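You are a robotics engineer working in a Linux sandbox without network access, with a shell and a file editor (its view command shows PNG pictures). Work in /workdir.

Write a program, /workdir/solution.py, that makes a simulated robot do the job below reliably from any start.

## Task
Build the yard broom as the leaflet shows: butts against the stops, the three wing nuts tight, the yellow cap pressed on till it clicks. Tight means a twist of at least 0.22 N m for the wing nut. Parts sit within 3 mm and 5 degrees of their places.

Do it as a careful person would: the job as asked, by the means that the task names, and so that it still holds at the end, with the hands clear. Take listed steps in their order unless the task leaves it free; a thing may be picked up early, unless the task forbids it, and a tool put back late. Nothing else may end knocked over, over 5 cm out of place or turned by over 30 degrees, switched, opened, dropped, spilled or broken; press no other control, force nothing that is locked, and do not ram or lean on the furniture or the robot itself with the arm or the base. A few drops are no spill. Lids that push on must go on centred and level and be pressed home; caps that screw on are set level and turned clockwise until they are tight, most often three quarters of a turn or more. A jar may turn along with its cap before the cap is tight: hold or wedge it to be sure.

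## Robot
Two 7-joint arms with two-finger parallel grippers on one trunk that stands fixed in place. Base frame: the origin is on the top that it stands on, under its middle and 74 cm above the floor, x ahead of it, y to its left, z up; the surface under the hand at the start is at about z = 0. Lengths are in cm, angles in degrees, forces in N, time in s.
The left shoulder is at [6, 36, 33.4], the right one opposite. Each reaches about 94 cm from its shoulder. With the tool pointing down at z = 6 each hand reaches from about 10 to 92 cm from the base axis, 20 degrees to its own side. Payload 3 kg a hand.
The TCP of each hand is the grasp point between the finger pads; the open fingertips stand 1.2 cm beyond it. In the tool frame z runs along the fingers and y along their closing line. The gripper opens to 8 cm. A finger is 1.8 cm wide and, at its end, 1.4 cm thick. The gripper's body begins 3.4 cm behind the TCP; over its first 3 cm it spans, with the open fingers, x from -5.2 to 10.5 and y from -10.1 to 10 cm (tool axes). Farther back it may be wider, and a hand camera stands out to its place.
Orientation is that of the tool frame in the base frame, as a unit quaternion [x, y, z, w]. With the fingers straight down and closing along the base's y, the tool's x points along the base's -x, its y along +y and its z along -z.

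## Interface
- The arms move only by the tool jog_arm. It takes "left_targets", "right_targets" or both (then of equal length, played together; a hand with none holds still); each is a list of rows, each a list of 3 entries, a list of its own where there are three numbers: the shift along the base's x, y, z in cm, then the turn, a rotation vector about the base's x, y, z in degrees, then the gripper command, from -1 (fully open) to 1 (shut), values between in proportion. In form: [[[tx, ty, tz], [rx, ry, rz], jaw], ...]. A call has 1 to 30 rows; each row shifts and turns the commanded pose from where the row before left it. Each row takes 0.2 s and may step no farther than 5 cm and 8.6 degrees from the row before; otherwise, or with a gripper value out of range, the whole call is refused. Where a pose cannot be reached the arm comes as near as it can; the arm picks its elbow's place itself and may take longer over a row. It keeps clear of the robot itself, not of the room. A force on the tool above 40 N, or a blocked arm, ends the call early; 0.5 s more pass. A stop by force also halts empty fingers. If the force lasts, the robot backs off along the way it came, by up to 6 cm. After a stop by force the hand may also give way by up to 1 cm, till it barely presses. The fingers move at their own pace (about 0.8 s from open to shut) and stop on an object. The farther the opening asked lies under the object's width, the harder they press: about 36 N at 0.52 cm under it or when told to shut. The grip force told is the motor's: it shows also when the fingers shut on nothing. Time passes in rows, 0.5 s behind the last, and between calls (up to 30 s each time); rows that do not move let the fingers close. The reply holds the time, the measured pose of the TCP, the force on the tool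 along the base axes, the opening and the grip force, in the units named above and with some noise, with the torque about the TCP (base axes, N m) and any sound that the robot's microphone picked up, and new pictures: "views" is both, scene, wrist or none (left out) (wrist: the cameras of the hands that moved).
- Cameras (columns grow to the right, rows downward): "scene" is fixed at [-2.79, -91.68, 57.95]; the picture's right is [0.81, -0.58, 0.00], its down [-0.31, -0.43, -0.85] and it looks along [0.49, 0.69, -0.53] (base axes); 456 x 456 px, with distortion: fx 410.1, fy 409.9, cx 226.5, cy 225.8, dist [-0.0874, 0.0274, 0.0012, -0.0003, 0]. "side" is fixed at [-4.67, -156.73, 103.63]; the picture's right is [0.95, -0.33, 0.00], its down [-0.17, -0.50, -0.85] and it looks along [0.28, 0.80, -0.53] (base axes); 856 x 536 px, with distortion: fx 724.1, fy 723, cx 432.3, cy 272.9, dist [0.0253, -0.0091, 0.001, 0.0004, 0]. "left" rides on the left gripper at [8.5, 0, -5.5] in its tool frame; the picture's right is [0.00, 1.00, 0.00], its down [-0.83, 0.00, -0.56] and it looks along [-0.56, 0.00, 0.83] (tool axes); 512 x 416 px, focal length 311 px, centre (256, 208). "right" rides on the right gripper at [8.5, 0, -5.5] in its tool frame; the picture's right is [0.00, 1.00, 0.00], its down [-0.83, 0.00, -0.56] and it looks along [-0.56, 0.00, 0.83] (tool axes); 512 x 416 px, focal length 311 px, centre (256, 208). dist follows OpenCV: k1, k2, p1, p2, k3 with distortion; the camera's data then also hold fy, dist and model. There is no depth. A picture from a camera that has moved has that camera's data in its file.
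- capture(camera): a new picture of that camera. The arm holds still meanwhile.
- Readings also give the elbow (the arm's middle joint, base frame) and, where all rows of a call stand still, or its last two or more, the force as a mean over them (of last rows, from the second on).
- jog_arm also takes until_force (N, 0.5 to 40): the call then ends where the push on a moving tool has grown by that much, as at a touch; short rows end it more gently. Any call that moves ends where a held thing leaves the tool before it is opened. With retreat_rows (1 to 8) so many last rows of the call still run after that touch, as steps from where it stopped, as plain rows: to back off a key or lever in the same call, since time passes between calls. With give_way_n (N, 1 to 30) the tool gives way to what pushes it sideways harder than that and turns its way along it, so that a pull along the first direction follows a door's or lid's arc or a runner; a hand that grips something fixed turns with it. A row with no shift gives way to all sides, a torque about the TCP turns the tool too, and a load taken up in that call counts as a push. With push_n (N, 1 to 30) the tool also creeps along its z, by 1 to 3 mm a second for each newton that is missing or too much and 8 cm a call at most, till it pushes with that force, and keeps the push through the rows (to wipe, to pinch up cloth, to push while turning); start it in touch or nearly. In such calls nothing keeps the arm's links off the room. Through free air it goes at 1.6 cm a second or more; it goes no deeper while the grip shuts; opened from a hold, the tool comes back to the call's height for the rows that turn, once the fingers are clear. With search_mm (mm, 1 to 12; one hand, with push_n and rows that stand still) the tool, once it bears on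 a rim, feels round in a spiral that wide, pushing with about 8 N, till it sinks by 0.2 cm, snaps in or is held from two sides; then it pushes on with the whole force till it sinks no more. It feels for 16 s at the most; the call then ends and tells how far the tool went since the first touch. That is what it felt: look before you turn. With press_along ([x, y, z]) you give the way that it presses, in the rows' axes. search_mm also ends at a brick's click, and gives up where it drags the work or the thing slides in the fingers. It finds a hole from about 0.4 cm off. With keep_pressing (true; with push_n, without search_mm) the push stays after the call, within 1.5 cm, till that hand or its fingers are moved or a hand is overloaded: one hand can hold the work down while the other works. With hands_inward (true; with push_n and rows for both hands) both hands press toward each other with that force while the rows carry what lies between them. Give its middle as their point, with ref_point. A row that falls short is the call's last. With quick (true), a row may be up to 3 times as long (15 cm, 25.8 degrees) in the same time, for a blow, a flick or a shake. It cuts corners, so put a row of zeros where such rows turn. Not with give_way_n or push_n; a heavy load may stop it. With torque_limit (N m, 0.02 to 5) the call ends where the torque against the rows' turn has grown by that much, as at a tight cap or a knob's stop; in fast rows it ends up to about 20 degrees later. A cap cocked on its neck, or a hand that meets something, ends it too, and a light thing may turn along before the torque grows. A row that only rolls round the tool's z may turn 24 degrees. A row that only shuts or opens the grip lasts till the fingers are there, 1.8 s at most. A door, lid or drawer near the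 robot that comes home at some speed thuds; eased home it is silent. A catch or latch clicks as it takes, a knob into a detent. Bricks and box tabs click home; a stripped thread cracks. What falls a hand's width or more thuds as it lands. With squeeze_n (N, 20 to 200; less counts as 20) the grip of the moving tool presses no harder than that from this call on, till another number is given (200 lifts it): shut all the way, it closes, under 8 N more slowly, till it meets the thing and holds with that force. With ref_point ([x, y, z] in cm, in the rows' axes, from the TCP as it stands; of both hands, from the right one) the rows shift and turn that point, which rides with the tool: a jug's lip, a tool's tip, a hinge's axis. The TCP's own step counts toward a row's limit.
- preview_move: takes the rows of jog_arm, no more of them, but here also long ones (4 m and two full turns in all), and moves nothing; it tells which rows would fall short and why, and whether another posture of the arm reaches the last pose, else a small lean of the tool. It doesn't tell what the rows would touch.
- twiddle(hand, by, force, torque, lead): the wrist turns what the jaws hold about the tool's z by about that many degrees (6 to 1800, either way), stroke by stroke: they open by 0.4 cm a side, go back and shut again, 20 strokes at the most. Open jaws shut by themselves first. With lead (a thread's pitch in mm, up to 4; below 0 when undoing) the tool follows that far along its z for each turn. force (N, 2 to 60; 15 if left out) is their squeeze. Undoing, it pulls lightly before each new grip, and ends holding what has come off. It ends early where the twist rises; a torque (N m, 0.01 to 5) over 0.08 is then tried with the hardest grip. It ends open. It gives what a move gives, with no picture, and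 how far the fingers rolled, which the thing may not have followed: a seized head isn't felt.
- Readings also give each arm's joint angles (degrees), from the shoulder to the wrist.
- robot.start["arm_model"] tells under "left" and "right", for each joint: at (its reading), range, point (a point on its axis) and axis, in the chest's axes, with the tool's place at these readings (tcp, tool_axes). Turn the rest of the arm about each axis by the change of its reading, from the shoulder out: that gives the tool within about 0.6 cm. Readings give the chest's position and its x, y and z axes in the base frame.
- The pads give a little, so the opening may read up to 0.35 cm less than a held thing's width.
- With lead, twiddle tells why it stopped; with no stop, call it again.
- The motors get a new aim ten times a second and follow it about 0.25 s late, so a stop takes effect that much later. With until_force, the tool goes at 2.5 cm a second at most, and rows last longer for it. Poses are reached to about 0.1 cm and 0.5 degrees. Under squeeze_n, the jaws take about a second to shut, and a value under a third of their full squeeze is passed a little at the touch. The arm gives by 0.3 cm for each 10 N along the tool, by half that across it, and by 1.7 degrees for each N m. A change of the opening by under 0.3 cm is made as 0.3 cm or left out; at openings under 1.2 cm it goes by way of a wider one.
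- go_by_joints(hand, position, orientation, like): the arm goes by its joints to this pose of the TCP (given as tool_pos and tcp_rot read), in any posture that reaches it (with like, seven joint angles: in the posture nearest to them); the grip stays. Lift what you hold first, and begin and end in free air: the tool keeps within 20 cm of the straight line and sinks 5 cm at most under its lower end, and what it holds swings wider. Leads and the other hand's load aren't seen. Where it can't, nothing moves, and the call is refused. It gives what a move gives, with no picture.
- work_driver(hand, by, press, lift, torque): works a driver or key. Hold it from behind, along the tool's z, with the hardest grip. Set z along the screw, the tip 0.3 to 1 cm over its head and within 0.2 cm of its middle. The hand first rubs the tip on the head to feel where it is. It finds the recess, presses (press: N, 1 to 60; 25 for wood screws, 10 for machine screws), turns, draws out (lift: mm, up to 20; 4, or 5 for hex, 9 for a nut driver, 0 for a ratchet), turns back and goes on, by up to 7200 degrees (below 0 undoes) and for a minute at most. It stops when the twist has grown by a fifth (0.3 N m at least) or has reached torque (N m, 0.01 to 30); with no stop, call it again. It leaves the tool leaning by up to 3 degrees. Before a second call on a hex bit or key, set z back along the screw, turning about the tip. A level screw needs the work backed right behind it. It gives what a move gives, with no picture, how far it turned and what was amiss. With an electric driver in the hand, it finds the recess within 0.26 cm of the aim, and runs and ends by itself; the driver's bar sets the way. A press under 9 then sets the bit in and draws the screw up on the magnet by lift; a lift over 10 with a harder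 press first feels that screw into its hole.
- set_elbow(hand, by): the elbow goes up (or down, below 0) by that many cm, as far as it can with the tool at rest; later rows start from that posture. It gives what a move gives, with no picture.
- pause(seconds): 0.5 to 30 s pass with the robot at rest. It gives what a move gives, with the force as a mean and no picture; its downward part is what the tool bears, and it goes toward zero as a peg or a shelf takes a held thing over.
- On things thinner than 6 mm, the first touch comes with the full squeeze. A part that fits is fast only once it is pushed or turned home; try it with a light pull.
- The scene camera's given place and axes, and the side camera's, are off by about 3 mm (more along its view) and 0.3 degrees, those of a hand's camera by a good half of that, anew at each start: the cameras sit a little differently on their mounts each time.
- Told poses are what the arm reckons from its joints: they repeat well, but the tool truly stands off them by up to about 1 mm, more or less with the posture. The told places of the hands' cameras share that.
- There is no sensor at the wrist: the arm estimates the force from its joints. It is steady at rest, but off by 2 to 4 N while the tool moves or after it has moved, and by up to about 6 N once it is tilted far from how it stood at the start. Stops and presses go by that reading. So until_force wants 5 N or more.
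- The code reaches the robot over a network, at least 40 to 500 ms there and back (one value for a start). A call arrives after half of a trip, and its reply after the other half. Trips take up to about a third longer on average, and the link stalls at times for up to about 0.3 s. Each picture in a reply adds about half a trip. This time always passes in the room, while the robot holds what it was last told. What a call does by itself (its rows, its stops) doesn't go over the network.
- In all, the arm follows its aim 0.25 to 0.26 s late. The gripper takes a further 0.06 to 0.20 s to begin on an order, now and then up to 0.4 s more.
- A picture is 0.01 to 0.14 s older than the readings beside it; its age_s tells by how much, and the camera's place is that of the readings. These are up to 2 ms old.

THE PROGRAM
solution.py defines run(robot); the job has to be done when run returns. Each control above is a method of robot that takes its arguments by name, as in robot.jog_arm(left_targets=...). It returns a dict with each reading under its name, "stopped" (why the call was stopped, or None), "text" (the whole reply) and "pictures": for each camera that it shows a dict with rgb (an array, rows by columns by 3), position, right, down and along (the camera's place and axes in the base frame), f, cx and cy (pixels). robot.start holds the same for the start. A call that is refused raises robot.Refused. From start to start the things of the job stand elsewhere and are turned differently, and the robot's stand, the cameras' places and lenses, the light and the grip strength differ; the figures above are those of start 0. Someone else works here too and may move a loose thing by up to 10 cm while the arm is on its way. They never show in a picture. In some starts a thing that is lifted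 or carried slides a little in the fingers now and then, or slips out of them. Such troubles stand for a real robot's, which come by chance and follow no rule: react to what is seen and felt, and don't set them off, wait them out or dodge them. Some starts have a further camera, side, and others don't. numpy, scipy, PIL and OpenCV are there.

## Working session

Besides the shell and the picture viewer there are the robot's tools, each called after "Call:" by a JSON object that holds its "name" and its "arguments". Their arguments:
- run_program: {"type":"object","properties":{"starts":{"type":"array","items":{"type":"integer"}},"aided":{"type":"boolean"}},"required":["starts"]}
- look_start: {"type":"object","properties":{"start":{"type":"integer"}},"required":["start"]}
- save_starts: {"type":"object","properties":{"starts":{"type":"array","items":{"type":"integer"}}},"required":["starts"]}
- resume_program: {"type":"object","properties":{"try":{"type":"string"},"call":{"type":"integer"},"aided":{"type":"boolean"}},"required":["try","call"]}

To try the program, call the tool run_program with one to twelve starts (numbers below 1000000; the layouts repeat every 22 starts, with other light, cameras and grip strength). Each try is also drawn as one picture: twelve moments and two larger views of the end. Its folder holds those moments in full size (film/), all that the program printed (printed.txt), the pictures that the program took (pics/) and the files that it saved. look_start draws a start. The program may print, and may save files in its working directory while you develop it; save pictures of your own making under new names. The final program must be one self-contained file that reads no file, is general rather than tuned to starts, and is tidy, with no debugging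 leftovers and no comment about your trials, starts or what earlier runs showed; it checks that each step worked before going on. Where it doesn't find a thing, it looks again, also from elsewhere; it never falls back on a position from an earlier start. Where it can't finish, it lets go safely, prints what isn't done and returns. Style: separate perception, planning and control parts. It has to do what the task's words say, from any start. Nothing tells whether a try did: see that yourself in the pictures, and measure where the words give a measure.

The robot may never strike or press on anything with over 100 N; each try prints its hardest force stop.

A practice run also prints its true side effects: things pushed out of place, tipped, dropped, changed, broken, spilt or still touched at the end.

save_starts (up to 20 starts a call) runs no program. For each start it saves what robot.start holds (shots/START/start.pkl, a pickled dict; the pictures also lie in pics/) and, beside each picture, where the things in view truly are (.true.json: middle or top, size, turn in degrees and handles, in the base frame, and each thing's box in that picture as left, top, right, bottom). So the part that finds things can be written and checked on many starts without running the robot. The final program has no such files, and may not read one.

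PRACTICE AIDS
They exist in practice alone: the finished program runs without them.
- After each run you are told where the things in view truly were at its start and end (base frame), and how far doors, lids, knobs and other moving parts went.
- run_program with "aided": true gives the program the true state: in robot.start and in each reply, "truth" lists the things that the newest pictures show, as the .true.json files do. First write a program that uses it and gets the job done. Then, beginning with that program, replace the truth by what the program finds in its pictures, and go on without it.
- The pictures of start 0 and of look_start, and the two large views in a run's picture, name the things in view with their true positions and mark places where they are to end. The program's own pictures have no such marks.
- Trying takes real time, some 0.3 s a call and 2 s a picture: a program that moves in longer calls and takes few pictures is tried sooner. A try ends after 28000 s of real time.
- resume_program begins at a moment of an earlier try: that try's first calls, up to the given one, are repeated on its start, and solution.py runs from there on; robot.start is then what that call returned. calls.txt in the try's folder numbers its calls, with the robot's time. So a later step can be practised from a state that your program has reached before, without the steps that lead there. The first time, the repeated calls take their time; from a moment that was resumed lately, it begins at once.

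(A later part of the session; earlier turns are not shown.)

```bash
cd /workdir; cat src/p40*.py
```

```text
# ======================================================================================
# Planning. A stance is a tool pose as six numbers: x, y, z, yaw, pitch and roll.
# ======================================================================================

# A solid is a box with a pad round it, in a thing's axes turned by yaw.
Solid = namedtuple("Solid", "low high pad yaw", defaults=[0.0, 0.0])
Kind = namedtuple("Kind", "name solids shape find grasps rest seats", defaults=[None] * 5)
# A grasp: the tool's pose in the thing's axes, the width between the fingers and their opening
# before. An exact one is fit for assembly. The hand first looks from peek farther on the camera's
# side, and it sets the thing down with the pitch put, which may tip the thing over. With touch,
# the fingertips go on down till they meet what the thing lies on. A blind one takes what it finds
# between the fingers. Shut fingers drag a thing.
Grasp = namedtuple("Grasp", "tool width opening cost exact peek put touch blind", defaults=[0.0, False, 0.0, 0.0, False, False])
# A transfer takes a thing to a target on the table or, with a seat, into the broom.
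Transfer = namedtuple("Transfer", "thing arm grasp target seat", defaults=[None])

GRID = np.array(list(itertools.product(*map(np.arange, *TABLE))))
FINGERTIP = 1.2
LIFT, HOVER = 3.0, 7.0
NUT_GRIP, WING_CLEARANCE = FINGERTIP + 0.35, 4.6
# How far the plans keep an arm from the rest of the robot: as a rule, and where nothing else will do.
CAUTION, DARING = 1.5, -1.5
LAST_RESORT = 30
MOST_MOVES, MOST_TROUBLES = 60, 10
# The angle by which the handle's hole may be off the top, and the stroke that rolls the handle a quarter turn.
MOST_ROLL, QUARTER_ROLL = 18.0, 3.8


class Thing:
    """Something on the table. Once it is in the broom it has a seat: its pose in the shell's axes.

    Some parts have yet to be brought home after that. The pose of the handle leaves out how far it lies rolled.
    """

    def __init__(self, kind, pose):
        self.kind, self.pose, self.seat, self.lost = kind, pose, None, False
        self.home, self.half_turns, self.roll = False, 0, 0.0

    @property
    def middle(self):
        return self.pose(middle_of(self.kind))

    @property
    def body(self):
        return moved(self.pose, balls(self.kind.solids))


def grid_cells(spots):
    """The numbers of the points of GRID that lie nearest to these spots."""
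    size = np.int32(TABLE[1] - TABLE[0])
    return np.clip(np.int32(np.round(spots - TABLE[0])), 0, size - 1) @ (size[1], 1)


def corners(solid):
    return np.array(list(itertools.product(*zip(solid.low, solid.high))))


def balls(solids, spacing=1.5):
    """Rows of x, y, z and radius that fill these solids."""
    return np.vstack([moved(Pose.flat(0, 0, 0, solid.yaw), np.array(list(itertools.product(
        *(np.linspace(a, b, int(np.ceil((b - a) / spacing)) + 1) for a, b in zip(solid.low, solid.high)), [solid.pad]))))
        for solid in solids])


def middle_of(kind):
    return np.mean([np.add(solid.low, solid.high) / 2 for solid in kind.solids if not solid.yaw], axis=0)


def lowest(body):
    return np.min(body[:, 2] - body[:, 3])


def moved(pose, body):
    return np.column_stack([pose(body[:, :3]), body[:, 3]])


@functools.lru_cache(maxsize=None)
def gripper_balls(opening):
    inner = opening / 2
    fingers = [Solid((-0.9, min(side * a, side * b), z0), (0.9, max(side * a, side * b), z1)) for side in (1, -1)
               for a, b, z0, z1 in ((inner, inner + 1.4, -0.6, FINGERTIP), (inner + 0.3, inner + 2.3, -3.4, -1.8))]
    housing = [Solid((-1.6, -8.6, -8.9), (1.6, 8.6, -4.9), 1.5), Solid((-5.2, -1.8, -8.5), (-5.2, 1.8, -4.5)),
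               Solid((9.23, 0, -6.58), (9.23, 0, -6.58), 1.85), Solid((4, 0, -9), (8, 0, -9), 1.2),
               Solid((0, 0, -22), (0, 0, -14), 6.0)]
    return np.vstack([balls(fingers, 1.0), balls(housing, 2.0)])


def gap_between(body, other):
    """The least distance between two sets of balls."""
    a, b = body.reshape(-1, 1, 4), other.reshape(1, -1, 4)
    return np.min(np.linalg.norm(a[..., :3] - b[..., :3], axis=-1) - a[..., 3] - b[..., 3])


class Obstacles:
    """The solids of some things."""

    def __init__(self, things):
        pairs = [(thing, solid) for thing in things for solid in thing.kind.solids]
        self.things = [thing for thing, _ in pairs]
        low, high, origins = np.reshape([(s.low, s.high, t.pose.p) for t, s in pairs], (-1, 3, 3)).transpose(1, 0, 2)
        self.axes = np.reshape([t.pose.R @ turn(s.yaw * EZ) if s.yaw else t.pose.R for t, s in pairs], (-1, 3, 3))
        self.centres = origins + np.einsum("nij,nj->ni", self.axes, (low + high) / 2)
        self.halves = (high - low) / 2
        self.pads = np.array([solid.pad for _, solid in pairs])
        self.spans = np.einsum("nij,nj->ni", np.abs(self.axes), self.halves) + self.pads[:, None]

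    def clearances(self, spots, z=1.5):
        """How far each of these spots, at this height over the table, is from the nearest solid."""
        points = np.column_stack([spots[:, :2], np.full(len(spots), z)])
        local = np.einsum("pnj,njk->pnk", points[:, None] - self.centres, self.axes)
        return np.min(np.linalg.norm(np.maximum(np.abs(local) - self.halves, 0), axis=-1) - self.pads, axis=1)

    def gaps(self, body, reach):
        """How near these balls come to each solid, counted up to reach; below zero they are in it."""
        span = body[:, 3].max() + reach
        low, high = body[:, :3].min(0) - span, body[:, :3].max(0) + span
        gaps = np.full(len(self.things), float(reach))
        for n in np.flatnonzero(np.all((self.centres + self.spans > low) & (self.centres - self.spans < high), 1)):
            beyond = np.abs((body[:, :3] - self.centres[n]) @ self.axes[n]) - self.halves[n]
            outside = np.maximum(beyond, 0)
            distances = np.sqrt(np.einsum("ij,ij->i", outside, outside))
            if not distances.all():
                distances += np.minimum(beyond.max(1), 0)
            gaps[n] = min(np.min(distances - body[:, 3]) - self.pads[n], reach)
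        return gaps

    def near(self, body, margin):
        """The things that come nearer to these balls than the margin."""
        return list(dict.fromkeys(self.things[n] for n in np.flatnonzero(self.gaps(body, margin) < margin)))

    def arm_gaps(self, arm, stances):
        """How deep an arm's links go into each solid. The robot keeps clear of itself."""
        return self.gaps(arm.links(stances), 0.0) * [thing.kind not in (ARM_BASE, POLE) for thing in self.things]

    def pin(self, body):
        """Whether anything lies on top of these balls."""
        return np.any(self.gaps(body + (0, 0, 1.2, 0), 0.0) < self.gaps(body, 0.0) - 0.5)


def stance_axes(stances):
    return Rotation.from_euler("ZYX", stances[..., 3:] * (1, -1, 1), degrees=True).as_matrix() * (-1, 1, -1)


def stance_pose(stance):
    return Pose(stance[:3], stance_axes(stance))


def raised(stance, by):
    return stance + (0, 0, by, 0, 0, 0)


def backed(stance, by, aside=0.0):
    """The stance drawn back along the tool, and shifted toward the camera's side."""
    return stance + np.r_[stance_axes(stance) @ (aside, 0, -by), 0, 0, 0]


def between(a, b, step, angle):
    """The stances that lead evenly from a to b in steps no longer than these, b among them."""
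    change = b - a
    count = max(np.linalg.norm(change[:3]) / step, (np.hypot(*change[3:5]) + abs(change[5])) / angle, 1)
    return np.linspace(a, b, int(np.ceil(count - 1e-9)) + 1)[1:]


class Arm:
    """What one arm can reach with its elbow up."""
    UPPER, FORE, WRIST, HAND, LEAST_STRETCH = 32.66, 39.28, 8.8, 20.7, 20.8
    HAND_BULK = np.array([(0, 0, -1, 2.6), (9.2, 0, -6.6, 1.0), (0, -7, -6.9, 2.3), (0, 7, -6.9, 2.3), (0, 0, -6.9, 2.3),
                          (0, 0, -14, 5.5), (0, 0, -20.7, 4.9)])

    def __init__(self, side, model, chest):
        self.side = side
        self.shoulder = np.add(chest, model["point"][0])
        self.sense = -np.sign(model["axis"][0][2])
        self.mid_roll = np.mean(model["range"][6]) * self.sense
        self.half_roll = np.ptp(model["range"][6]) / 2
        self.parking, self.wall = None, abs(self.shoulder[1]) + 15.0

    @property
    def cramped(self):
        """Whether the elbow can get to the wall on the left. Till that has been seen, it counts as near."""
        return self.wall - self.shoulder[1] < 42

    def stance(self, pose):
        """The stance of a tool pose, with the yaw that lies in the range of the last joint."""
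        yaw, pitch, roll = Rotation.from_matrix(pose.R * (-1, 1, -1)).as_euler("ZYX", degrees=True)
        middle = self.mid_yaw(pose.p)
        return np.array([*pose.p, middle + wrap(yaw - middle), -pitch, roll])

    def posture(self, stances):
        """Per stance: the tool's axes, the level way outward, the way from wrist to hand, the wrist, the forearm's slope."""
        stances = np.atleast_2d(stances)
        axes = stance_axes(stances)
        along = axes[:, :, 2]
        hub = stances[:, :3] - self.HAND * along - self.shoulder
        outward = unit(hub * (1, 1, 0))
        offset = unit(outward - np.sum(outward * along, 1, keepdims=True) * along)
        wrist = hub - self.WRIST * offset
        stretch = np.linalg.norm(wrist, axis=1)
        bend = np.arccos(np.clip((self.FORE ** 2 + stretch ** 2 - self.UPPER ** 2) / (2 * self.FORE * stretch), -1, 1))
        return axes, outward, offset, wrist, np.arcsin(wrist[:, 2] / stretch) - bend

    def mid_yaw(self, point):
        """The tool's yaw at this point with the last joint in the middle of its range."""
        return heading(point - self.shoulder) + self.mid_roll

    def ease(self, stances):
        return self.eases(stances).min()

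    def eases(self, stances):
        """How far each of these stances is from the arm's limits; below zero it is out of reach.

        A tool that leans sideways counts as a limit, for it makes the elbow swing out.
        """
        axes, outward, offset, wrist, slope = self.posture(stances)
        along, stretch = axes[:, :, 2], np.linalg.norm(wrist, axis=1)
        flex = np.degrees(slope - np.arctan2(np.sum(outward * along, 1), -along[:, 2])) + 77.9
        aside = np.degrees(np.arcsin(np.abs(np.sum(np.cross(outward, EZ) * along, 1))))
        roll = np.degrees(np.arctan2(np.sum(offset * axes[:, :, 1], 1), -np.sum(offset * axes[:, :, 0], 1)))
        return np.min([stretch - self.LEAST_STRETCH, 69.5 - stretch, np.sum(wrist * outward, 1) - 11.0,
                       (flex + 22.0 - 1.5 * aside) / 2, (21.5 - aside) / 3,
                       (self.half_roll - 6.0 - 0.6 * aside - np.abs(wrap(-roll - self.mid_roll))) / 4], axis=0)

    def comfort(self, points):
        """How far within its reach each of these points on the table lies, for a tool that points down."""
        own, other = (np.linalg.norm((points - self.shoulder * (1, side, 1))[..., :2], axis=-1) for side in (1, -1))
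        return np.min([own - self.LEAST_STRETCH - 9.5, 75.0 - own, other - 24.0], axis=0)

    def forearm(self, stances):
        """Per stance: the tool's axes, the level way outward, and five points from the wrist to the elbow."""
        axes, outward, _, wrist, slope = self.posture(stances)
        along = np.cos(slope)[:, None] * outward + np.sin(slope)[:, None] * EZ
        return axes, outward, (self.shoulder + wrist)[:, None] - np.linspace(0, self.FORE, 5)[:, None] * along[:, None]

    def links(self, stances):
        """Balls that fill the wrist and the forearm at these stances, with room for the elbow to drift."""
        _, outward, points = self.forearm(stances)
        centres = np.vstack([points + aside * np.cross(outward, EZ)[:, None] for aside in (-5.5, 5.5)]).reshape(-1, 3)
        return np.column_stack([centres, np.tile(np.linspace(7.0, 10.0, 5), len(centres) // 5)])

    def bulk(self, stances):
        """Per stance, balls from the fingers to the elbow, as wide as the robot keeps its other parts from them."""
        axes, _, points = self.forearm(stances)
        hand = self.HAND_BULK[:, :3] @ axes.transpose(0, 2, 1) + np.atleast_2d(stances)[:, None, :3]
        radii = np.tile(np.r_[self.HAND_BULK[:, 3], 8.5, 8, 8, 8, 8.8], (len(hand), 1))
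        return np.dstack([np.hstack([hand, points]), radii])

    def barrier(self, stance):
        """Balls round all that the other arm must keep from while this one is at a stance."""
        bulk, = self.bulk(stance)
        return np.vstack([bulk, [(*self.shoulder + share * (bulk[-1, :3] - self.shoulder), 11.3) for share in (0.33, 0.66)],
                          [(*self.shoulder[:2], z, radius) for z, radius in ((3, 12), (11, 12), (self.shoulder[2], 14.3))],
                          [(-0.6, 0, z, 6.0) for z in (2, 10)]])

    def passes(self, stances, barrier, margin):
        return gap_between(self.bulk(stances), barrier) > margin

    def squared(self, stance, joints):
        """Joint angles near these that put the elbow in the upright plane through shoulder and hand."""
        outward = heading(self.posture(stance)[1][0])
        return [-self.sense * outward, joints[1], 0.0, joints[3], 0.0, joints[5], self.sense * (stance[3] - outward)]


def lowest_corner(pitch):
    """How far the lower corner of a fingertip lies under the TCP."""
    return FINGERTIP * np.cos(np.radians(pitch)) + 0.9 * abs(np.sin(np.radians(pitch)))


def leaning(x, tips, pitches, width, opening, cost, exact=False, peek=0.0):
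    """Grasps across a thing's x axis, the fingertips at the height tips; they lean where an upright hand has no room."""
    return [Grasp(tool_pose((x, 0, tips + lowest_corner(pitch)), yaw, pitch), width, opening, cost + abs(pitch) / 10,
                  exact, peek, pitch) for pitch in pitches for yaw in (0, 180)]


def shell_grasps(pose):
    """By the walls of the handle's channel or, where those are out of reach, by a stud."""
    return (leaning(2.3, SHELL_FLOOR + 0.12, [0], 3.34, 5.0, 0, True)
            + [grasp for x in (2.5, 5.9) for grasp in leaning(x, SHELL_FLOOR + 0.08, (-18, -10, 10, 18), 3.34, 5.0, 2 * x, True)]
            + [Grasp(tool_pose(stud + (STOP_TOP + 0.2 + FINGERTIP) * EZ, yaw), 2 * STUD_RADIUS, 2.4, LAST_RESORT)
               for stud in STUDS[:2] for yaw in (0, 180)])


def cover_grasps(pose):
    """By the knob; the exact ones bring a hole into the camera's view."""
    return [Grasp(tool_pose((KNOB_X, y, COVER_THICK + 0.15 + FINGERTIP), yaw), KNOB_WIDTH, 3.8, 0, y * yaw < 0, 2.0)
            for y in (0, 2.9, -2.9) for yaw in (90, -90)]


def bar_grasps(pose):
    """The exact ones bring a hole into the camera's view. On top of other things, the fingers go as deep as they can."""
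    depth = min(BAR_THICK + 0.4, pose.p[2] - 0.03)
    return [Grasp(tool_pose((0, y, FINGERTIP - deep), yaw), 2 * BAR_HALF[0], 4.2, cost + max(abs(y) - 3.5, 0),
                  y * yaw < 0 and abs(y) < 4, 2.0, touch=deep < BAR_THICK + 0.2)
            for y in (0, 3.5, -3.5, 5.5, -5.5) for yaw in (90, -90) for deep, cost in ((depth, 0), (0.0, LAST_RESORT))]
< truncated lines 296-834 >
...nd of the broom, best within reach of one of the takers."""
        others = self.obstacles(thing)
        room = np.min([others.clearances(GRID) - 1.6, Obstacles(self.rooms(thing.kind)).clearances(GRID) - 2.0,
                       GRID[:, 0] - 12.0, 78.0 - GRID[:, 0]], axis=0)
        spots = GRID[(room > 0) & np.all(GRID % 2 == 0, axis=1)]
        spots = np.column_stack([spots, np.zeros(len(spots))])
        reach = np.minimum(np.max([arm.comfort(spots) for arm in takers], axis=0), np.linalg.norm(spots, axis=1) - 20)
        base = np.linalg.norm(spots - thing.middle, axis=1) / 10 - np.minimum(reach, 0) * 2 - np.minimum(reach, 8) / 3
        body, choices = balls(thing.kind.solids, 2.5), []
        for number, (arm, grasp) in enumerate(picks[:12]):
            for spin in range(-180, 180, 15):
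                tool = tool_pose((0, 0, 0), arm.stance(thing.pose @ grasp.tool)[3] + spin, grasp.put)
                target = tool @ grasp.tool.inv()
                height = 0.08 - min(lowest(moved(target, body)), -lowest_corner(grasp.put))
                target = target.shifted(height * EZ - target(middle_of(thing.kind)) * (1, 1, 0))
                tool, footprint = target @ grasp.tool, moved(target, body)
                need = footprint[:, 3] + 6.0 * (footprint[:, 2] > 6)
                spare = np.min(room[grid_cells(spots[:, None, :2] + footprint[:, :2])] - need, axis=1)
                free = spots[spare > 0]
                if not len(free):
                    continue
                stances = arm.stance(tool) + np.column_stack([free, np.zeros_like(free)])
                ease = np.minimum(arm.eases(stances), arm.eases(raised(stances, LIFT)))
                costs = ((base - np.minimum(spare, 5.0 if thing.kind is NUT else 2.5))[spare > 0] + grasp.cost + number / 4
                         + abs(spin) / 60 - np.minimum(ease, 4) / 2 + 1000 * (ease <= 0))
                for rank in range(8):
                    best = np.argmin(costs)
                    if costs[best] < 500:
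                        choices.append((costs[best] + rank, arm, grasp, target.shifted(free[best])))
                    costs[np.linalg.norm(free - free[best], axis=1) < 5.0] += 1000
        for _, arm, grasp, target in sorted(choices, key=lambda choice: choice[0]):
            if self.allows(arm, target @ grasp.tool, grasp.opening, others):
                yield Transfer(thing, arm, grasp, target)

    def side_step(self, thing, seats=None):
        """A move of a thing to where it can be fitted from, or at least nearer to that; None if there is none.

        Without seats it must go in any case, and any place will do from which it can be taken again.
        """
        wanted, rooms = seats or self.free_seats(thing.kind), self.rooms(thing.kind)
        takers = self.fitters(thing, wanted) or self.arms
        picks = sorted(self.picks(thing, thing.pose), key=lambda pick: self.effort(Transfer(thing, *pick, thing.pose)))

        def merit(pose):
            if any(self.fittings(thing, self.picks(thing, pose, exact=True, also=rooms), wanted)):
                return 3
            retakes = self.picks(thing, pose, also=rooms, under=LAST_RESORT + 1)
            arms = [arm for arm, grasp in retakes if grasp.cost < LAST_RESORT]
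            return bool(arms) + any(arm in takers for arm in arms) or 0.5 * bool(retakes)

        best = (merit(thing.pose) if seats else 0, None)
        for count, way in enumerate(itertools.islice(self.parkings(thing, picks, takers) if picks else (), 150)):
            best = max(best, (merit(thing.kind.rest(way.target)), way), key=lambda choice: choice[0])
            if best[0] == 3 or best[1] and (count > 60 or way.grasp.cost >= LAST_RESORT and best[0] == 2):
                break
        return best[1]

    def drag(self, thing):
        """A pull of a thing, under the shut fingers, to where it can be taken or has more room; None if there is none."""
        others, body, middle = self.obstacles(thing), thing.body, thing.middle
        gaps = others.gaps(body, 2.0)
        top = np.max((body[:, 2] + body[:, 3])[np.linalg.norm((body[:, :3] - middle)[:, :2], axis=1) < 1.6])
        tools = [tool_pose((*middle[:2], top), yaw, pitch) @ Pose((ahead, aside, -FINGERTIP))
                 for ahead, pitch in ((0, 0), (0.9, -20), (-0.9, 20), (0.85, 0), (-0.85, 0)) for aside in (0, 0.8, -0.8)
                 for yaw in thing.pose.yaw + np.arange(90, 450, 15)]
        touches = [(arm, tool) for tool in tools for arm in self.arms if self.allows(arm, tool, 0.0, others)]
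        merits = []
        for yaw, length in itertools.product(thing.pose.yaw + np.arange(0, 360, 30), (2.0, 4.0, 7.0)) if touches else ():
            shift = length * level(yaw)
            steps = [body + (*share * shift, 0) for share in np.linspace(0.2, 1, 5)]
            if np.all(others.gaps(np.vstack(steps), 2.0) > np.minimum(gaps, 0.2) - 0.15):
                costs = [grasp.cost for _, grasp in self.picks(thing, thing.pose.shifted(shift))]
                merits.append((np.sum(others.gaps(steps[-1], 2.0) - gaps) + 10 - min(costs, default=60) / 6 - length / 5, shift))
        for merit, shift in sorted(merits, key=lambda choice: -choice[0]):
            for arm, tool in touches[:24] if merit > 0 else ():
                if all(self.allows(arm, tool.shifted(share * shift), 0.0, others) for share in (0.5, 1)):
                    return Transfer(thing, arm, Grasp(thing.pose.inv() @ tool, 0.0, 0.0, touch=True), thing.pose.shifted(shift))

    def rolling(self, handle):
        """A stroke of the shut fingers across the handle that rolls it on to its next flat side; None if there is no room."""
        others = self.obstacles(handle)
        for yaw, x, aside, arm in itertools.product((0, 180, 90, -90), (14, 11.5, 17), (QUARTER_ROLL, -QUARTER_ROLL), self.arms):
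            tool, shift = tool_pose((x, -aside / 4, HANDLE_RADIUS + FINGERTIP), yaw), aside * handle.pose.R[:, 1]
            if (not any(others.near(handle.body + (*share * shift, 0), 0.1) for share in (0.3, 0.6))
                    and all(self.allows(arm, (handle.pose @ tool).shifted(share * shift), 0.0, others) for share in (0, 1))):
                return Transfer(handle, arm, Grasp(tool, 0.0, 0.0, touch=True), handle.pose.shifted(shift))
        return None

    def make_way(self, things, seats=None):
        """A side step of one of these things or, failing that, of a thing that keeps the hands from one; at last a drag."""
        blockers = (other for thing in things for other in self.parts if other is not thing and not other.seat
                    and len(self.picks(thing, thing.pose, without=[other])) > len(self.picks(thing, thing.pose)))
        stuck = [thing for thing in things if self.dragging and not self.picks(thing, thing.pose)]
        neighbours = (other for thing in stuck for other in self.in_the_way(thing.body, 2.0) if other is not thing)
        for way in itertools.chain((self.side_step(thing, seats) for thing in things), map(self.side_step, blockers),
                                   map(self.drag, itertools.chain(stuck, neighbours))):
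            if way:
                return way
        raise Trouble(f"the {things[0].kind.name} cannot be moved")

    def next_bundle(self):
        """A move toward filling the groove that has least in its way, best with a bundle that is in the way."""
        body = balls(BUNDLE.solids)
        blocked = {seat: self.in_the_way(moved(self.site @ seat, body), 2.0) for seat in self.free_seats(BUNDLE)}
        seat = min(blocked, key=lambda s: len(blocked[s]) - 0.9 * any(thing.kind is BUNDLE for thing in blocked[s]))
        bundles = sorted([thing for thing in blocked[seat] if thing.kind is BUNDLE] or self.loose(BUNDLE),
                         key=lambda bundle: -sum(bundle in things for things in blocked.values()))
        if any(thing is not bundles[0] for thing in blocked[seat]):
            return self.make_way([t for t in blocked[seat] if t.kind is not BUNDLE] or bundles[::-1])
        ways = (way for bundle in bundles for way in self.deliveries(bundle, [seat]))
        return next(ways, None) or self.make_way(bundles, [seat])

    def hemmed_in(self):
        """The parts that can be taken now, but not once the broom has grown beside them."""
        for thing in self.parts:
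            rooms = self.rooms(thing.kind) if thing.kind in (WASHER, NUT, GRIP, CAP) else self.rooms(SHELL)
            if (thing.kind is not SHELL and Obstacles(rooms).near(thing.body, 10.0) and self.picks(thing, thing.pose)
                    and not self.picks(thing, thing.pose, also=rooms)):
                yield thing

    def next_part(self, kind, room):
        """A move toward filling the seat of this kind that the fewest loose parts can get to."""
        blockers = [t for t in self.in_the_way(moved(self.site, balls(room.solids)), 1.0) if t.kind is not kind]
        if blockers:
            return self.make_way(blockers)
        if kind is HANDLE and abs(self.one(HANDLE).roll) > MOST_ROLL:
            return self.rolling(self.one(HANDLE)) or self.make_way(self.loose(HANDLE))
        if kind is SHELL:
            for way in filter(None, map(self.side_step, self.hemmed_in())):
                return way
        groups = [list(seats) for _, seats in itertools.groupby(self.free_seats(kind), lambda seat: tuple(seat.p))]
        seats, ways = min(((seats, [way for thing in self.loose(kind) for way in self.deliveries(thing, seats)])
                           for seats in groups), key=lambda choice: len({way.thing for way in choice[1]}))
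        if not ways:
            return self.make_way(self.loose(kind), seats)
        return min(ways, key=self.effort)

    def next_move(self):
        """The transfer that the job calls for next; None when all is fitted. The means grow bolder till there is one."""
        for self.caution, self.dragging in ((CAUTION, False), (DARING, False), (DARING, True)):
            try:
                return self.plan_move()
            except Trouble:
                if self.dragging:
                    self.refused.clear()
                    raise

    def plan_move(self):
        """A standing grip is laid down early, lest it be knocked over; else the leaflet sets the order."""
        grip = self.one(GRIP)
        if is_upright(grip.pose, 0) and self.picks(grip, grip.pose, under=LAST_RESORT):
            way = self.side_step(grip)
            if way and way.grasp.cost < LAST_RESORT:
                return way
        for kind, _, room in STEPS:
            if self.loose(kind):
                return self.next_bundle() if kind is BUNDLE else self.next_part(kind, room)
        return None

    def routes(self, arm, start, goal, opening, load, obstacles, barrier):
        """Ways from one stance to another, clear of the obstacles and the other arm: up, across, by a hub if need be, down.

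        A way may come as near to a thing as its ends do. A tool that leans far may be righted before it rises.
        A small load goes round the bundles rather than over them.
        """
        bodies = ([] if load is None else [load]) + [gripper_balls(round(opening, 1))]
        first_gap, last_gap = (gap_between(arm.bulk(end), barrier) - 0.3 for end in (start, goal))
        leeway = min(CAUTION, first_gap, max(last_gap, DARING - 1.0))
        margins = [np.minimum(obstacles.gaps(moved(stance_pose(start), body), 0.9),
                              np.maximum(obstacles.gaps(moved(stance_pose(goal), body), 0.9), 0.1)) - 0.1 for body in bodies]
        floors = [min(lowest(moved(stance_pose(start), body)) - 0.1, 0.5) for body in bodies]
        arm_margins = obstacles.arm_gaps(arm, start) * 1.1

        def clear(stances):
            stances = np.vstack([between(a, b, 2.5, 6.0) for a, b in zip([start, *stances], stances)])
            if (arm.ease(stances) < min(0.0, arm.ease(start) - 1.0) or not arm.passes(stances, barrier, leeway)
                    or np.any(obstacles.arm_gaps(arm, stances) < arm_margins)):
                return False
            axes = stance_axes(stances)
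            for body, margin, floor in zip(bodies, margins, floors):
                points = (body[:, :3] @ axes.transpose(0, 2, 1) + stances[:, None, :3]).reshape(-1, 3)
                swept = np.column_stack([points, np.tile(body[:, 3], len(stances))])
                if (lowest(swept) < floor or np.any(obstacles.gaps(swept, 0.9) < margin)
                        or body is load and gap_between(swept, barrier[:len(arm.HAND_BULK)]) < 2.0):
                    return False
            return True

        def cost(way):
            spots = np.array(way)[:, :3]
            weights = 1 + 6 * self.over_fan(np.linspace(spots[:-1], spots[1:], 12)).mean(0) if small else 1
            return 3 * len(way) + np.sum(weights * np.linalg.norm(np.diff(spots[:, :2], axis=0), axis=1))

        small = load is not None and np.ptp(load[:, :3], axis=0).max() < CAP_LENGTH and self.fitted(BUNDLE)
        first, last = (end * (1, 1, 1, 1, 0, 0) for end in (start, goal))
        crossings = [[start, goal], [start, first, last, goal]]
        for x, y in itertools.product(range(30, 62, 6), range(-48, 84, 8)):
            turns = [np.array([x, y, 0, yaw, 0, 0]) for yaw in (start[3], (start[3] + goal[3]) / 2, goal[3])]
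            crossings += [[start, turns[1], goal], [start, *turns[::2], goal], [start, first, *turns[::2], last, goal]]
        rises = {0, 3, 7, 12, 20, 30, abs(start[2] - goal[2])}
        choices = [(min(rise, 14) + rise / 10 + length, rise, way)
                   for way, length in zip(crossings, map(cost, crossings)) for rise in rises]
        for _, rise, way in sorted(choices, key=lambda choice: choice[0])[:900]:
            way = np.array(way)
            way[:, 2] = np.maximum(way[:, 2], min(start[2], goal[2]) + rise)
            righted = [[first, way[0] * (1, 1, 1, 1, 0, 0), *way[1:]]] * int(abs(start[4]) > 25)
            yield from ([*stances, goal] for stances in filter(clear, [way, *righted]))

    def lookouts(self):
        """Spots from over which the whole of the work's part of the table can be seen."""
        first, last = self.one(OTHER_WORK).pose.p[1] + 12, self.all(WALL)[-1].pose.p[1] - 18
        return np.array(list(itertools.product((30, 54), np.linspace(first, last, 5))))

    def viewpoints(self, arm, eye, near):
        """Stances that put the hand camera at this place, looking down; those like a given stance first."""
        tools = [tool_pose(eye, near[3] + yaw, -20) @ Pose(-CAMERA_MOUNT.p) for yaw in range(0, 360, 20)]
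        obstacles = self.obstacles()
        stances = [arm.stance(tool) for tool in tools
                   if self.allows(arm, tool, 8.0, obstacles) and not obstacles.near(moved(tool, gripper_balls(8.0)), 1.5)]
        return sorted(stances, key=lambda s: abs(s[3] - near[3]) / 30 - min(arm.ease(s), 4.0))
```

```bash
cd /workdir; sed -n 296,570p src/p40*.py
```

```text
def bundle_grasps(pose):
    """The exact ones have the tie in the camera's view."""
    upright = [Grasp(tool_pose((x, 0, FINGERTIP - 0.6), yaw), width, width + 1.3, abs(x - 17) / 2,
                     yaw == 0 and 12 < x < 17, max(x - 5, 0) * (yaw == 0 and x < 17))
               for x, width in ((16, 2.1), (13.5, 2.0), (22, 2.3), (28, 2.6), (7.5, 1.8), (3, 1.8)) for yaw in (0, 180)]
    return upright + [grasp for x, radius in ((1.2, 0.9), (4, 0.9), (25, 1.23), (29, 1.33))
                      for grasp in leaning(x, 0.1 - radius, (-32, -18, 18, 32), 2 * radius, 2 * radius + 1.3, abs(x - 17) / 2)]


def handle_grasps(pose):
    return [Grasp(tool_pose((x, 0, FINGERTIP - 0.9), yaw), 2 * radius, 4.0, abs(x - 15) / 4, yaw == 0 and x < 12, 3.0)
            for x, radius in ((10.8, HANDLE_RADIUS), (16, HANDLE_RADIUS), (23, SPIGOT_RADIUS)) for yaw in (0, 180)]


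def washer_grasps(pose):
    """Across any diameter of a washer that lies level, across the level one of a washer that leans."""
    if is_level(pose):
        on_rest = abs(pose.p[2] - WASHERS_ON_TRAY[0][2]) < 0.15
        tips = -WASHER_THICK - 0.1 if on_rest else 0.12 - WASHER_THICK
        return [Grasp(tool_pose((0, 0, tips + FINGERTIP), yaw, pitch), 2 * WASHER_RADIUS, 3.4,
                      abs(pitch) / 2 + (yaw % 180 > 0), True, -6.0, pitch, not on_rest)
                for yaw in range(0, 360, 180 if on_rest else 30) for pitch in (0, -14)]
    downhill = heading(pose.R[:, 2])
    return [Grasp(pose.inv() @ tool_pose(pose.p + aside * level(downhill) + (FINGERTIP - 0.35) * EZ, downhill + yaw),
                  2 * WASHER_RADIUS, 3.4, 4 * aside) for aside in (0.0, 0.35, 0.65) for yaw in (0, 180)]


def grip_grasps(pose):
    """A standing grip is laid on its side where that can be done."""
    width = 2 * GRIP_RADIUS
    if not is_upright(pose, 0):
        return [Grasp(tool_pose((x, 0, FINGERTIP - 1.1), yaw), width, 4.6, abs(x - 6) / 2, yaw == 0 and x == 6)
                for x in (6.0, 2.5, 9.5) for yaw in (0, 180)]
    return [Grasp(pose.inv() @ tool_pose(pose(x * EX), yaw, pitch), width, 5.0, cost, put=put)
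            for x, pitch, put, cost in ((9.0, 40, -48, 0), (9.0, -55, 28, 1), (9.0, 26, -48, 2), (9.6, 0, 0, LAST_RESORT))
            for yaw in range(0, 360, 15)]


def cap_grasps(pose):
    width = 2 * CAP_RADIUS
    if not is_upright(pose, 0):
        return [Grasp(tool_pose((1.3, 0, FINGERTIP - 1.05), yaw), width, 4.2, 0, yaw == 0) for yaw in (0, 180)]
    return [Grasp(pose.inv() @ tool_pose(pose.p + (lowest_corner(pitch) + 0.2) * EZ, yaw, pitch), width, 4.2, cost, put=put)
            for pitch, put, cost in ((-45, 28, 0), (28, -45, 0), (0, 0, LAST_RESORT)) for yaw in range(0, 360, 15)]


def nut_grasps(pose):
    """An upright nut is taken by its boss; a lying one by its wing tips, so as to be stood up or, if it dips, laid flat.

    One that is hemmed in is taken askew, or higher up. Taken end to end, it would stay wedged on the finger between its wings.
    """
    if is_upright(pose, 2):
        return (leaning(0, 0.15, [0], 2 * BOSS_RADIUS, 2.8, 0, True, -6.0)
                + leaning(0, BOSS_HEIGHT + 0.1, (0, -15, 15), 2 * WING_HALF, 1.6, LAST_RESORT))
    thread, dips = heading(pose.R[:, 2]), pose.R[2, 2] < -0.25
    floor, span = pose(BOSS_HEIGHT * EZ)[2] - BOSS_RADIUS * np.hypot(*pose.R[:2, 2]), 2 * WING[:, 0].max()
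    outline = pose([(side * x, 0, z) for x, z in [(BOSS_RADIUS, 0), *WING] for side in (1, -1)])

    def grasp(point, tips, yaw, pitch, *more, put):
        spot = point * (1, 1, 0) + (floor + tips + lowest_corner(pitch)) * EZ
        return Grasp(pose.inv() @ tool_pose(spot, thread + yaw, pitch), *more, put=put, touch=dips and tips < 0.2)

    def pinch(askew, yaw, pitch):
        across = outline @ level(thread + askew + 90)
        middle = outline[[across.argmin(), across.argmax()]].mean(0) - 0.012 * pitch * level(thread + askew + yaw)
        cost = LAST_RESORT + 3 * dips + abs(askew) / 6 + abs(pitch) / 6
        return grasp(middle, 0.08, askew + yaw, pitch, np.ptp(across), np.ptp(across) + 1.2, cost, put=pitch)

    tippings = (((180, 0, -NUT_DIP), (0, 0, NUT_DIP), (180, 15, 15 - NUT_DIP), (0, -15, NUT_DIP - 15)) if dips
                else ((180, 20, -48), (0, -40, 28)))
    return ([grasp(pose((1.45 + 0.012 * abs(pitch)) * EZ), 0.08, yaw, pitch, span, 4.6, LAST_RESORT * dips, put=put)
             for yaw, pitch, put in tippings]
            + [pinch(askew, yaw, 0) for askew in (0, -18, 18, -38, 38) for yaw in (0, 180)]
            + [pinch(askew, yaw, pitch) for askew in (-56, 56) for yaw in (0, 180) for pitch in (0, -15, 15)]
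            + [grasp(pose(BOSS_HEIGHT / 2 * EZ), 1.0, yaw, pitch, BOSS_HEIGHT, 2.2, LAST_RESORT + 20 + abs(pitch) / 6, put=pitch)
               for yaw in (90, -90) for pitch in (0, -12, 12)])


def blind_grasps(kind, spot, obstacles):
    """For a small part at a spot: those ways of the fingers round it that get deepest among the obstacles."""
    width, opening = 1.5, 3.4 if kind is WASHER else 4.6
    fingers, ways = np.vstack([gripper_balls(width), gripper_balls(opening)]), []
    for yaw, aside in itertools.product(range(0, 360, 10), (0, 0.25, -0.25, 0.5, -0.5)):
        tools = (tool_pose((*(spot.p + aside * level(yaw))[:2], tips + FINGERTIP), yaw)
                 for tips in np.arange(spot.p[2] + 0.5, max(spot.p[2] - 1.5, 0.05), -0.05))
        tools = list(itertools.takewhile(lambda tool: not obstacles.near(moved(tool, fingers), 0.11), tools))
        ways += [(tool.p[2] + abs(aside) / 5, tool) for tool in tools[-1:]]
    return [Grasp(spot.inv() @ tool, width, opening, LAST_RESORT + 10 * (height - min(ways, key=lambda way: way[0])[0]),
                  touch=True, blind=True) for height, tool in ways]


def is_level(pose):
    return pose.R[2, 2] > np.cos(np.radians(5.0))


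def rests_level(height):
    """A function that tells how a thing comes to rest on the table when let go at a pose."""
    return lambda pose: Pose.flat(*pose.p[:2], height, pose.yaw)


def bundle_rest(pose):
    return rests_level(0.0)(pose) @ BUNDLE_REST


def tube_rest(radius):
    return lambda pose: standing(pose.p * (1, 1, 0)) if is_upright(pose, 0) else rests_level(radius)(pose)


def rod(start, end, radius):
    return Solid((start + 0.6 * radius, 0, 0), (end - 0.6 * radius, 0, 0), radius)


def plate(top):
    """The outline of shell and cover: two straight boxes, and one along each slanting side."""
    solids = [Solid((-7.4, -12, 0), (0.95, 12, top)), Solid((0.95, -2.33, 0), (7.4, 2.33, top))]
    for a, b in (OUTLINE[1:3], OUTLINE[3:5]):
        start, end = np.array([a, b]) @ turn(heading(b - a) * EZ)[:2, :2]
        solids.append(Solid((*start, 0), (end[0], end[1] + 5.4, top), yaw=heading(b - a)))
    return solids


def slot(number):
    """Where a bundle lies in the shell: the grooves fan out from a point on the handle's side."""
    return (Pose.flat(FAN_CENTRE, 0, SHELL_FLOOR + BUTT_RADIUS, 180 + (number - 3.5) * FAN_STEP)
            @ Pose(STOP_RADIUS * EX))


def on_studs():
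    """Where washer and nut meet on each stud."""
    return [Pose.flat(*stud[:2], 3.5, yaw) for stud in STUDS for yaw in range(0, 180, 30)]


def along_handle(kind):
    """How far from the handle's thick end the mouth of the grip or the cap sits when it is home."""
    return kind.seats[0].p[0] - HANDLE.seats[0].p[0]


def on_handle(x):
    return [Pose((STUDS[2][0] - HANDLE_HOLE + x, 0, SHELL_FLOOR + HANDLE_FLAT))]


SHELL = Kind("shell", plate(SHELL_FLOOR)
             + [Solid((-7.4, -10, 0), (0.8, 10, STOP_TOP)), Solid((1.2, -1.7, 0), (7.2, 1.7, 1.9))]
             + [Solid(stud + STUD_RADIUS * EZ, stud + (STUD_TOP - STUD_RADIUS) * EZ, STUD_RADIUS) for stud in STUDS],
             shell_shape, find_shells, shell_grasps, rests_level(0), [Pose()])
BUNDLE = Kind("bundle", [rod(0, 9.5, BUTT_RADIUS), rod(9, 21, 1.12), rod(20, BUNDLE_LENGTH, 1.4)],
              bundle_shape, find_bundles, bundle_grasps, bundle_rest, [slot(number) for number in range(8)])
BAR = Kind("clamp bar", [Solid((-1.3, -11.8, -BAR_THICK), (1.3, 11.8, 0))], bar_shape, find_bars, bar_grasps,
           rests_level(BAR_THICK), [Pose.flat(KNOB_X, 0, 2.7, yaw) for yaw in (0, 180)])
HANDLE = Kind("handle", [rod(0, HANDLE_STEP, HANDLE_RADIUS), rod(HANDLE_STEP - 1, HANDLE_LENGTH, SPIGOT_RADIUS)],
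              handle_shape, find_handles, handle_grasps, rests_level(HANDLE_RADIUS), on_handle(0))
COVER = Kind("cover", plate(COVER_THICK) + [Solid((KNOB_X - 1, -5.9, 0), (KNOB_X + 1, 5.9, KNOB_TOP))],
             cover_shape, find_covers, cover_grasps, rests_level(0), [Pose(2.8 * EZ)])
WASHER = Kind("washer", [Solid((-0.9, -0.9, -WASHER_THICK), (0.9, 0.9, 0))],
              washer_shape, fit_washer, washer_grasps, rests_level(WASHER_THICK), on_studs())
NUT = Kind("wing nut", [Solid((-0.6, -0.6, 0), (0.6, 0.6, BOSS_HEIGHT)), Solid((-1.5, 0, 1.0), (1.5, 0, 1.7), 0.2)],
           nut_shape, fit_nut, nut_grasps, nut_rest, on_studs())
GRIP = Kind("grip", [rod(0, GRIP_LENGTH, GRIP_RADIUS)], grip_shape, find_grips, grip_grasps,
            tube_rest(GRIP_RADIUS), on_handle(HANDLE_STEP))
CAP = Kind("cap", [Solid((0.7, -0.7, -0.7), (1.6, 0.7, 0.7), 0.7), rod(2.3, CAP_LENGTH, 0.9)],
           cap_shape, find_caps, cap_grasps, tube_rest(CAP_RADIUS), on_handle(HANDLE_LENGTH - CAP_DEPTH))
TRAY = Kind("tray", [Solid((-4.8, -13.5, 0), (4.8, 13.5, TRAY_TOP - 0.1))]
            + [Solid((0.9, y - 0.5, 0), (5.0, y + 0.5, 2.0)) for y in (-7, 7)]
            + [Solid((x - 1.5, y - 0.35, 0), (x + 1.5, y + 0.35, 1.7)) for x, y, _ in WASHERS_ON_TRAY],
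            tray_shape, find_trays)
LEAFLET = Kind("leaflet", [Solid((0, -LEAFLET_HALF, -16), (32, LEAFLET_HALF, 0), 0.3),
                           Solid((10, -LEAFLET_HALF, -16), (32, LEAFLET_HALF, 0), 0.9)])
OTHER_WORK = Kind("other work", [Solid((12, -100, 0), (100, -2, 5)), Solid((31, -100, 0), (100, 0, 30))])
WALL = Kind("wall", [Solid((0, -200, 0), (20, 200, 150))])
ARM_BASE = Kind("robot", [Solid((0, 0, 0), (0, 0, 45), 9.0), Solid((-16, -6.5, 0), (-3, 6.5, 1), 3.0)])
POLE = Kind("pole", [Solid((-4, 0, 0), (0, 0, 60), 5.5)])
# The room that the broom takes, and that which the hands need round and over it.
HEAD_ROOM = Kind("head", plate(3.5) + [Solid(stud + (-1.4, -1.4, 0), stud + (1.4, 1.4, 5.6)) for stud in STUDS])
FAN_ROOM = Kind("fan", [Solid((x - 7, -half, 0), (x, half, 3)) for x, half in zip(range(-7, -35, -7), (11, 12, 13, 14.3))])
TIPS_ROOM = Kind("tips", [Solid((-37, -15.3, 0), (-31, 15.3, 3))])
LANE_ROOM = Kind("lane", [Solid((7, -2.7, 0), (15, 2.7, 3)), Solid((15, -1.3, 0), (35, 1.3, 3))])
TAIL_ROOM = Kind("tail", [Solid((21, -3.0, 0), (47, 3.0, 3))])
HAND_ROOM = Kind("hands", [Solid((-19, -20, 6), (6, 20, 25)), Solid((6, -10, 6), (48, 10, 25))])
SMALL_PARTS = (WASHER, NUT)
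# The leaflet's steps: what is fitted, how many of it, and the room that must be free for it.
STEPS = [(SHELL, 1, HEAD_ROOM), (BUNDLE, 8, FAN_ROOM), (BAR, 1, HEAD_ROOM), (HANDLE, 1, LANE_ROOM), (COVER, 1, HEAD_ROOM),
         (WASHER, 3, HEAD_ROOM), (NUT, 3, TAIL_ROOM), (GRIP, 1, TAIL_ROOM), (CAP, 1, TAIL_ROOM)]


def fit_again(kind, pose, floors, view):
    """The fit of a thing that was last known to be at this pose. A thing that looks the same when turned keeps its axes."""
    middle = pose(middle_of(kind))
    if kind in SMALL_PARTS:
        fit = likeliest([kind.find(middle, floor, [view], pose.R[:, 2]) for floor in floors], pose.R[:, 2])
        if kind is WASHER:
            return fit._replace(pose=Pose(fit.pose.p, swing(pose.R[:, 2], fit.pose.R[:, 2]) @ pose.R))
        return fit if fit.pose.R[:, 0] @ pose.R[:, 0] > 0 else fit._replace(pose=half_turned(fit.pose))
    slack = RAISED if lowest(moved(pose, balls(kind.solids))) > 0.3 else ON_TABLE
    shifts = np.outer(np.arange(-1.2, 1.21, 0.1), pose.R[:, 1]) if kind in (BUNDLE, HANDLE) else level_shifts(1.2, 0.1)
    shifted, = search_pose(kind.shape, [pose], [view], shifts, 2.0)
    fits = [fit_pose(kind.shape, guess, [view], slack, reaches, Pose.flat(*guess(middle_of(kind)), guess.yaw))
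            for guess, reaches in ((pose, (14, 9, 6, 4, 3, 2, 1.5)), (shifted, (6, 4, 3, 2, 1.5)))]
    fit = fits[fits[1].share > fits[0].share + 0.03]
    return on_its_tie(fit, [view]) if kind is BUNDLE else fit


def lies_at(kind, pose, place):
    """Whether a thing at this pose has gone into a place in the broom. A bundle may yet be short of its stop."""
    points = np.zeros(3) if kind in SMALL_PARTS else corners(kind.solids[0])
    off = np.abs(place.inv()(pose(points)) - points - (kind is BUNDLE) * 1.8 * EX)
    return is_level(pose) and np.all(off < {BUNDLE.name: (2.2, 0.6, 0.6), HANDLE.name: (2.0, 1.0, 0.9)}.get(kind.name, (0.6, 0.6, 0.9)))


def survey_tour(left, right, shift):
    """Rows of hand, x, y, pitch and roll that lead from the hands' first y over the whole table."""
    return [(0, 50, max(left, 25), 0, 0),
            (1, 58 + shift, right - 6, -25, 0), (1, 30 + abs(shift), right - 6, -30, 0),
            (0, 46, max(left + 10, 27), -10, 0),
            (1, 30 + abs(shift), right + 16, -30, 0), (1, 58 + shift, right + 16, -25, 0),
            (1, 45, min(right, -25), -10, 0),
            (0, 60 + shift, left - 6, -25, 0), (0, 32 + abs(shift), left - 6, -30, 0),
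            (0, 36 + abs(shift), left + 10, -30, 12), (0, 62 + shift, left + 10, -25, 12)]


class Workshop:
    """What is known of the table, and the plans that follow from it."""

    def __init__(self, arms):
        self.arms = arms
        self.parts = []
        self.fixtures = [Thing(ARM_BASE, Pose(arm.shoulder * (1, 1, 0))) for arm in arms]
        self.fixtures += [Thing(POLE, Pose()), Thing(WALL, Pose((87.5, 0, 0)))]
        self.site = self.planned = None
        self.barriers, self.refused, self.caution, self.dragging = {}, [], CAUTION, False

    def furnish(self, tray, leaflet, wall, tips):
        """Note the fixtures. The table beyond the bundles' tips is left to the other work."""
        self.parts = []
        self.fixtures[4:] = [Thing(TRAY, tray), Thing(LEAFLET, leaflet @ Pose(R=turn(-LEAFLET_LEAN * EY))),
                             Thing(WALL, Pose.flat(0, wall, 0, 90)), Thing(OTHER_WORK, Pose((tips - 3.5) * EY))]
        for arm, other in zip(self.arms, self.arms[::-1]):
            arm.wall = wall
            arm.parking = self.parking_stance(arm)
            self.barriers[other] = arm.barrier(arm.parking)

    def all(self, kind):
        return [thing for thing in self.parts + self.fixtures if thing.kind is kind]

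    def loose(self, kind):
        return [thing for thing in self.all(kind) if not thing.seat]

    def fitted(self, kind):
        return [thing for thing in self.all(kind) if thing.seat]

    def one(self, kind):
        return self.all(kind)[0]

    def head(self):
        """The part by which the broom's place is seen."""
        return (self.fitted(COVER) or self.all(SHELL))[0]

    def free_seats(self, kind):
        return [seat for seat in kind.seats
                if all(np.linalg.norm((seat.p - thing.seat.p)[:2]) > 1.0 for thing in self.fitted(kind))]

    def team(self):
        """The arm to whose side the handle points, which works at its end, and the one that works at the head meanwhile."""
        first = int(self.site.R[1, 0] < 0)
        return self.arms[first], self.arms[1 - first]

    def steadying(self, kind):
        """The arm and the grasp by which the broom can be held: by the cover's knob, the end of the handle, or the grip."""
        arm, fixed = self.team()[kind is COVER], Obstacles(self.fixtures)
        grasps = (kind.grasps(self.site) if kind is not HANDLE else
                  [Grasp(tool_pose((x, 0, FINGERTIP - 0.65), yaw), 2 * SPIGOT_RADIUS, 3.6) for x in (29, 26, 23) for yaw in (180, 0)])
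        for grasp in grasps:
            if self.allows(arm, self.site @ kind.seats[0] @ grasp.tool, grasp.opening, fixed):
                return arm, grasp._replace(peek=0.0)
```

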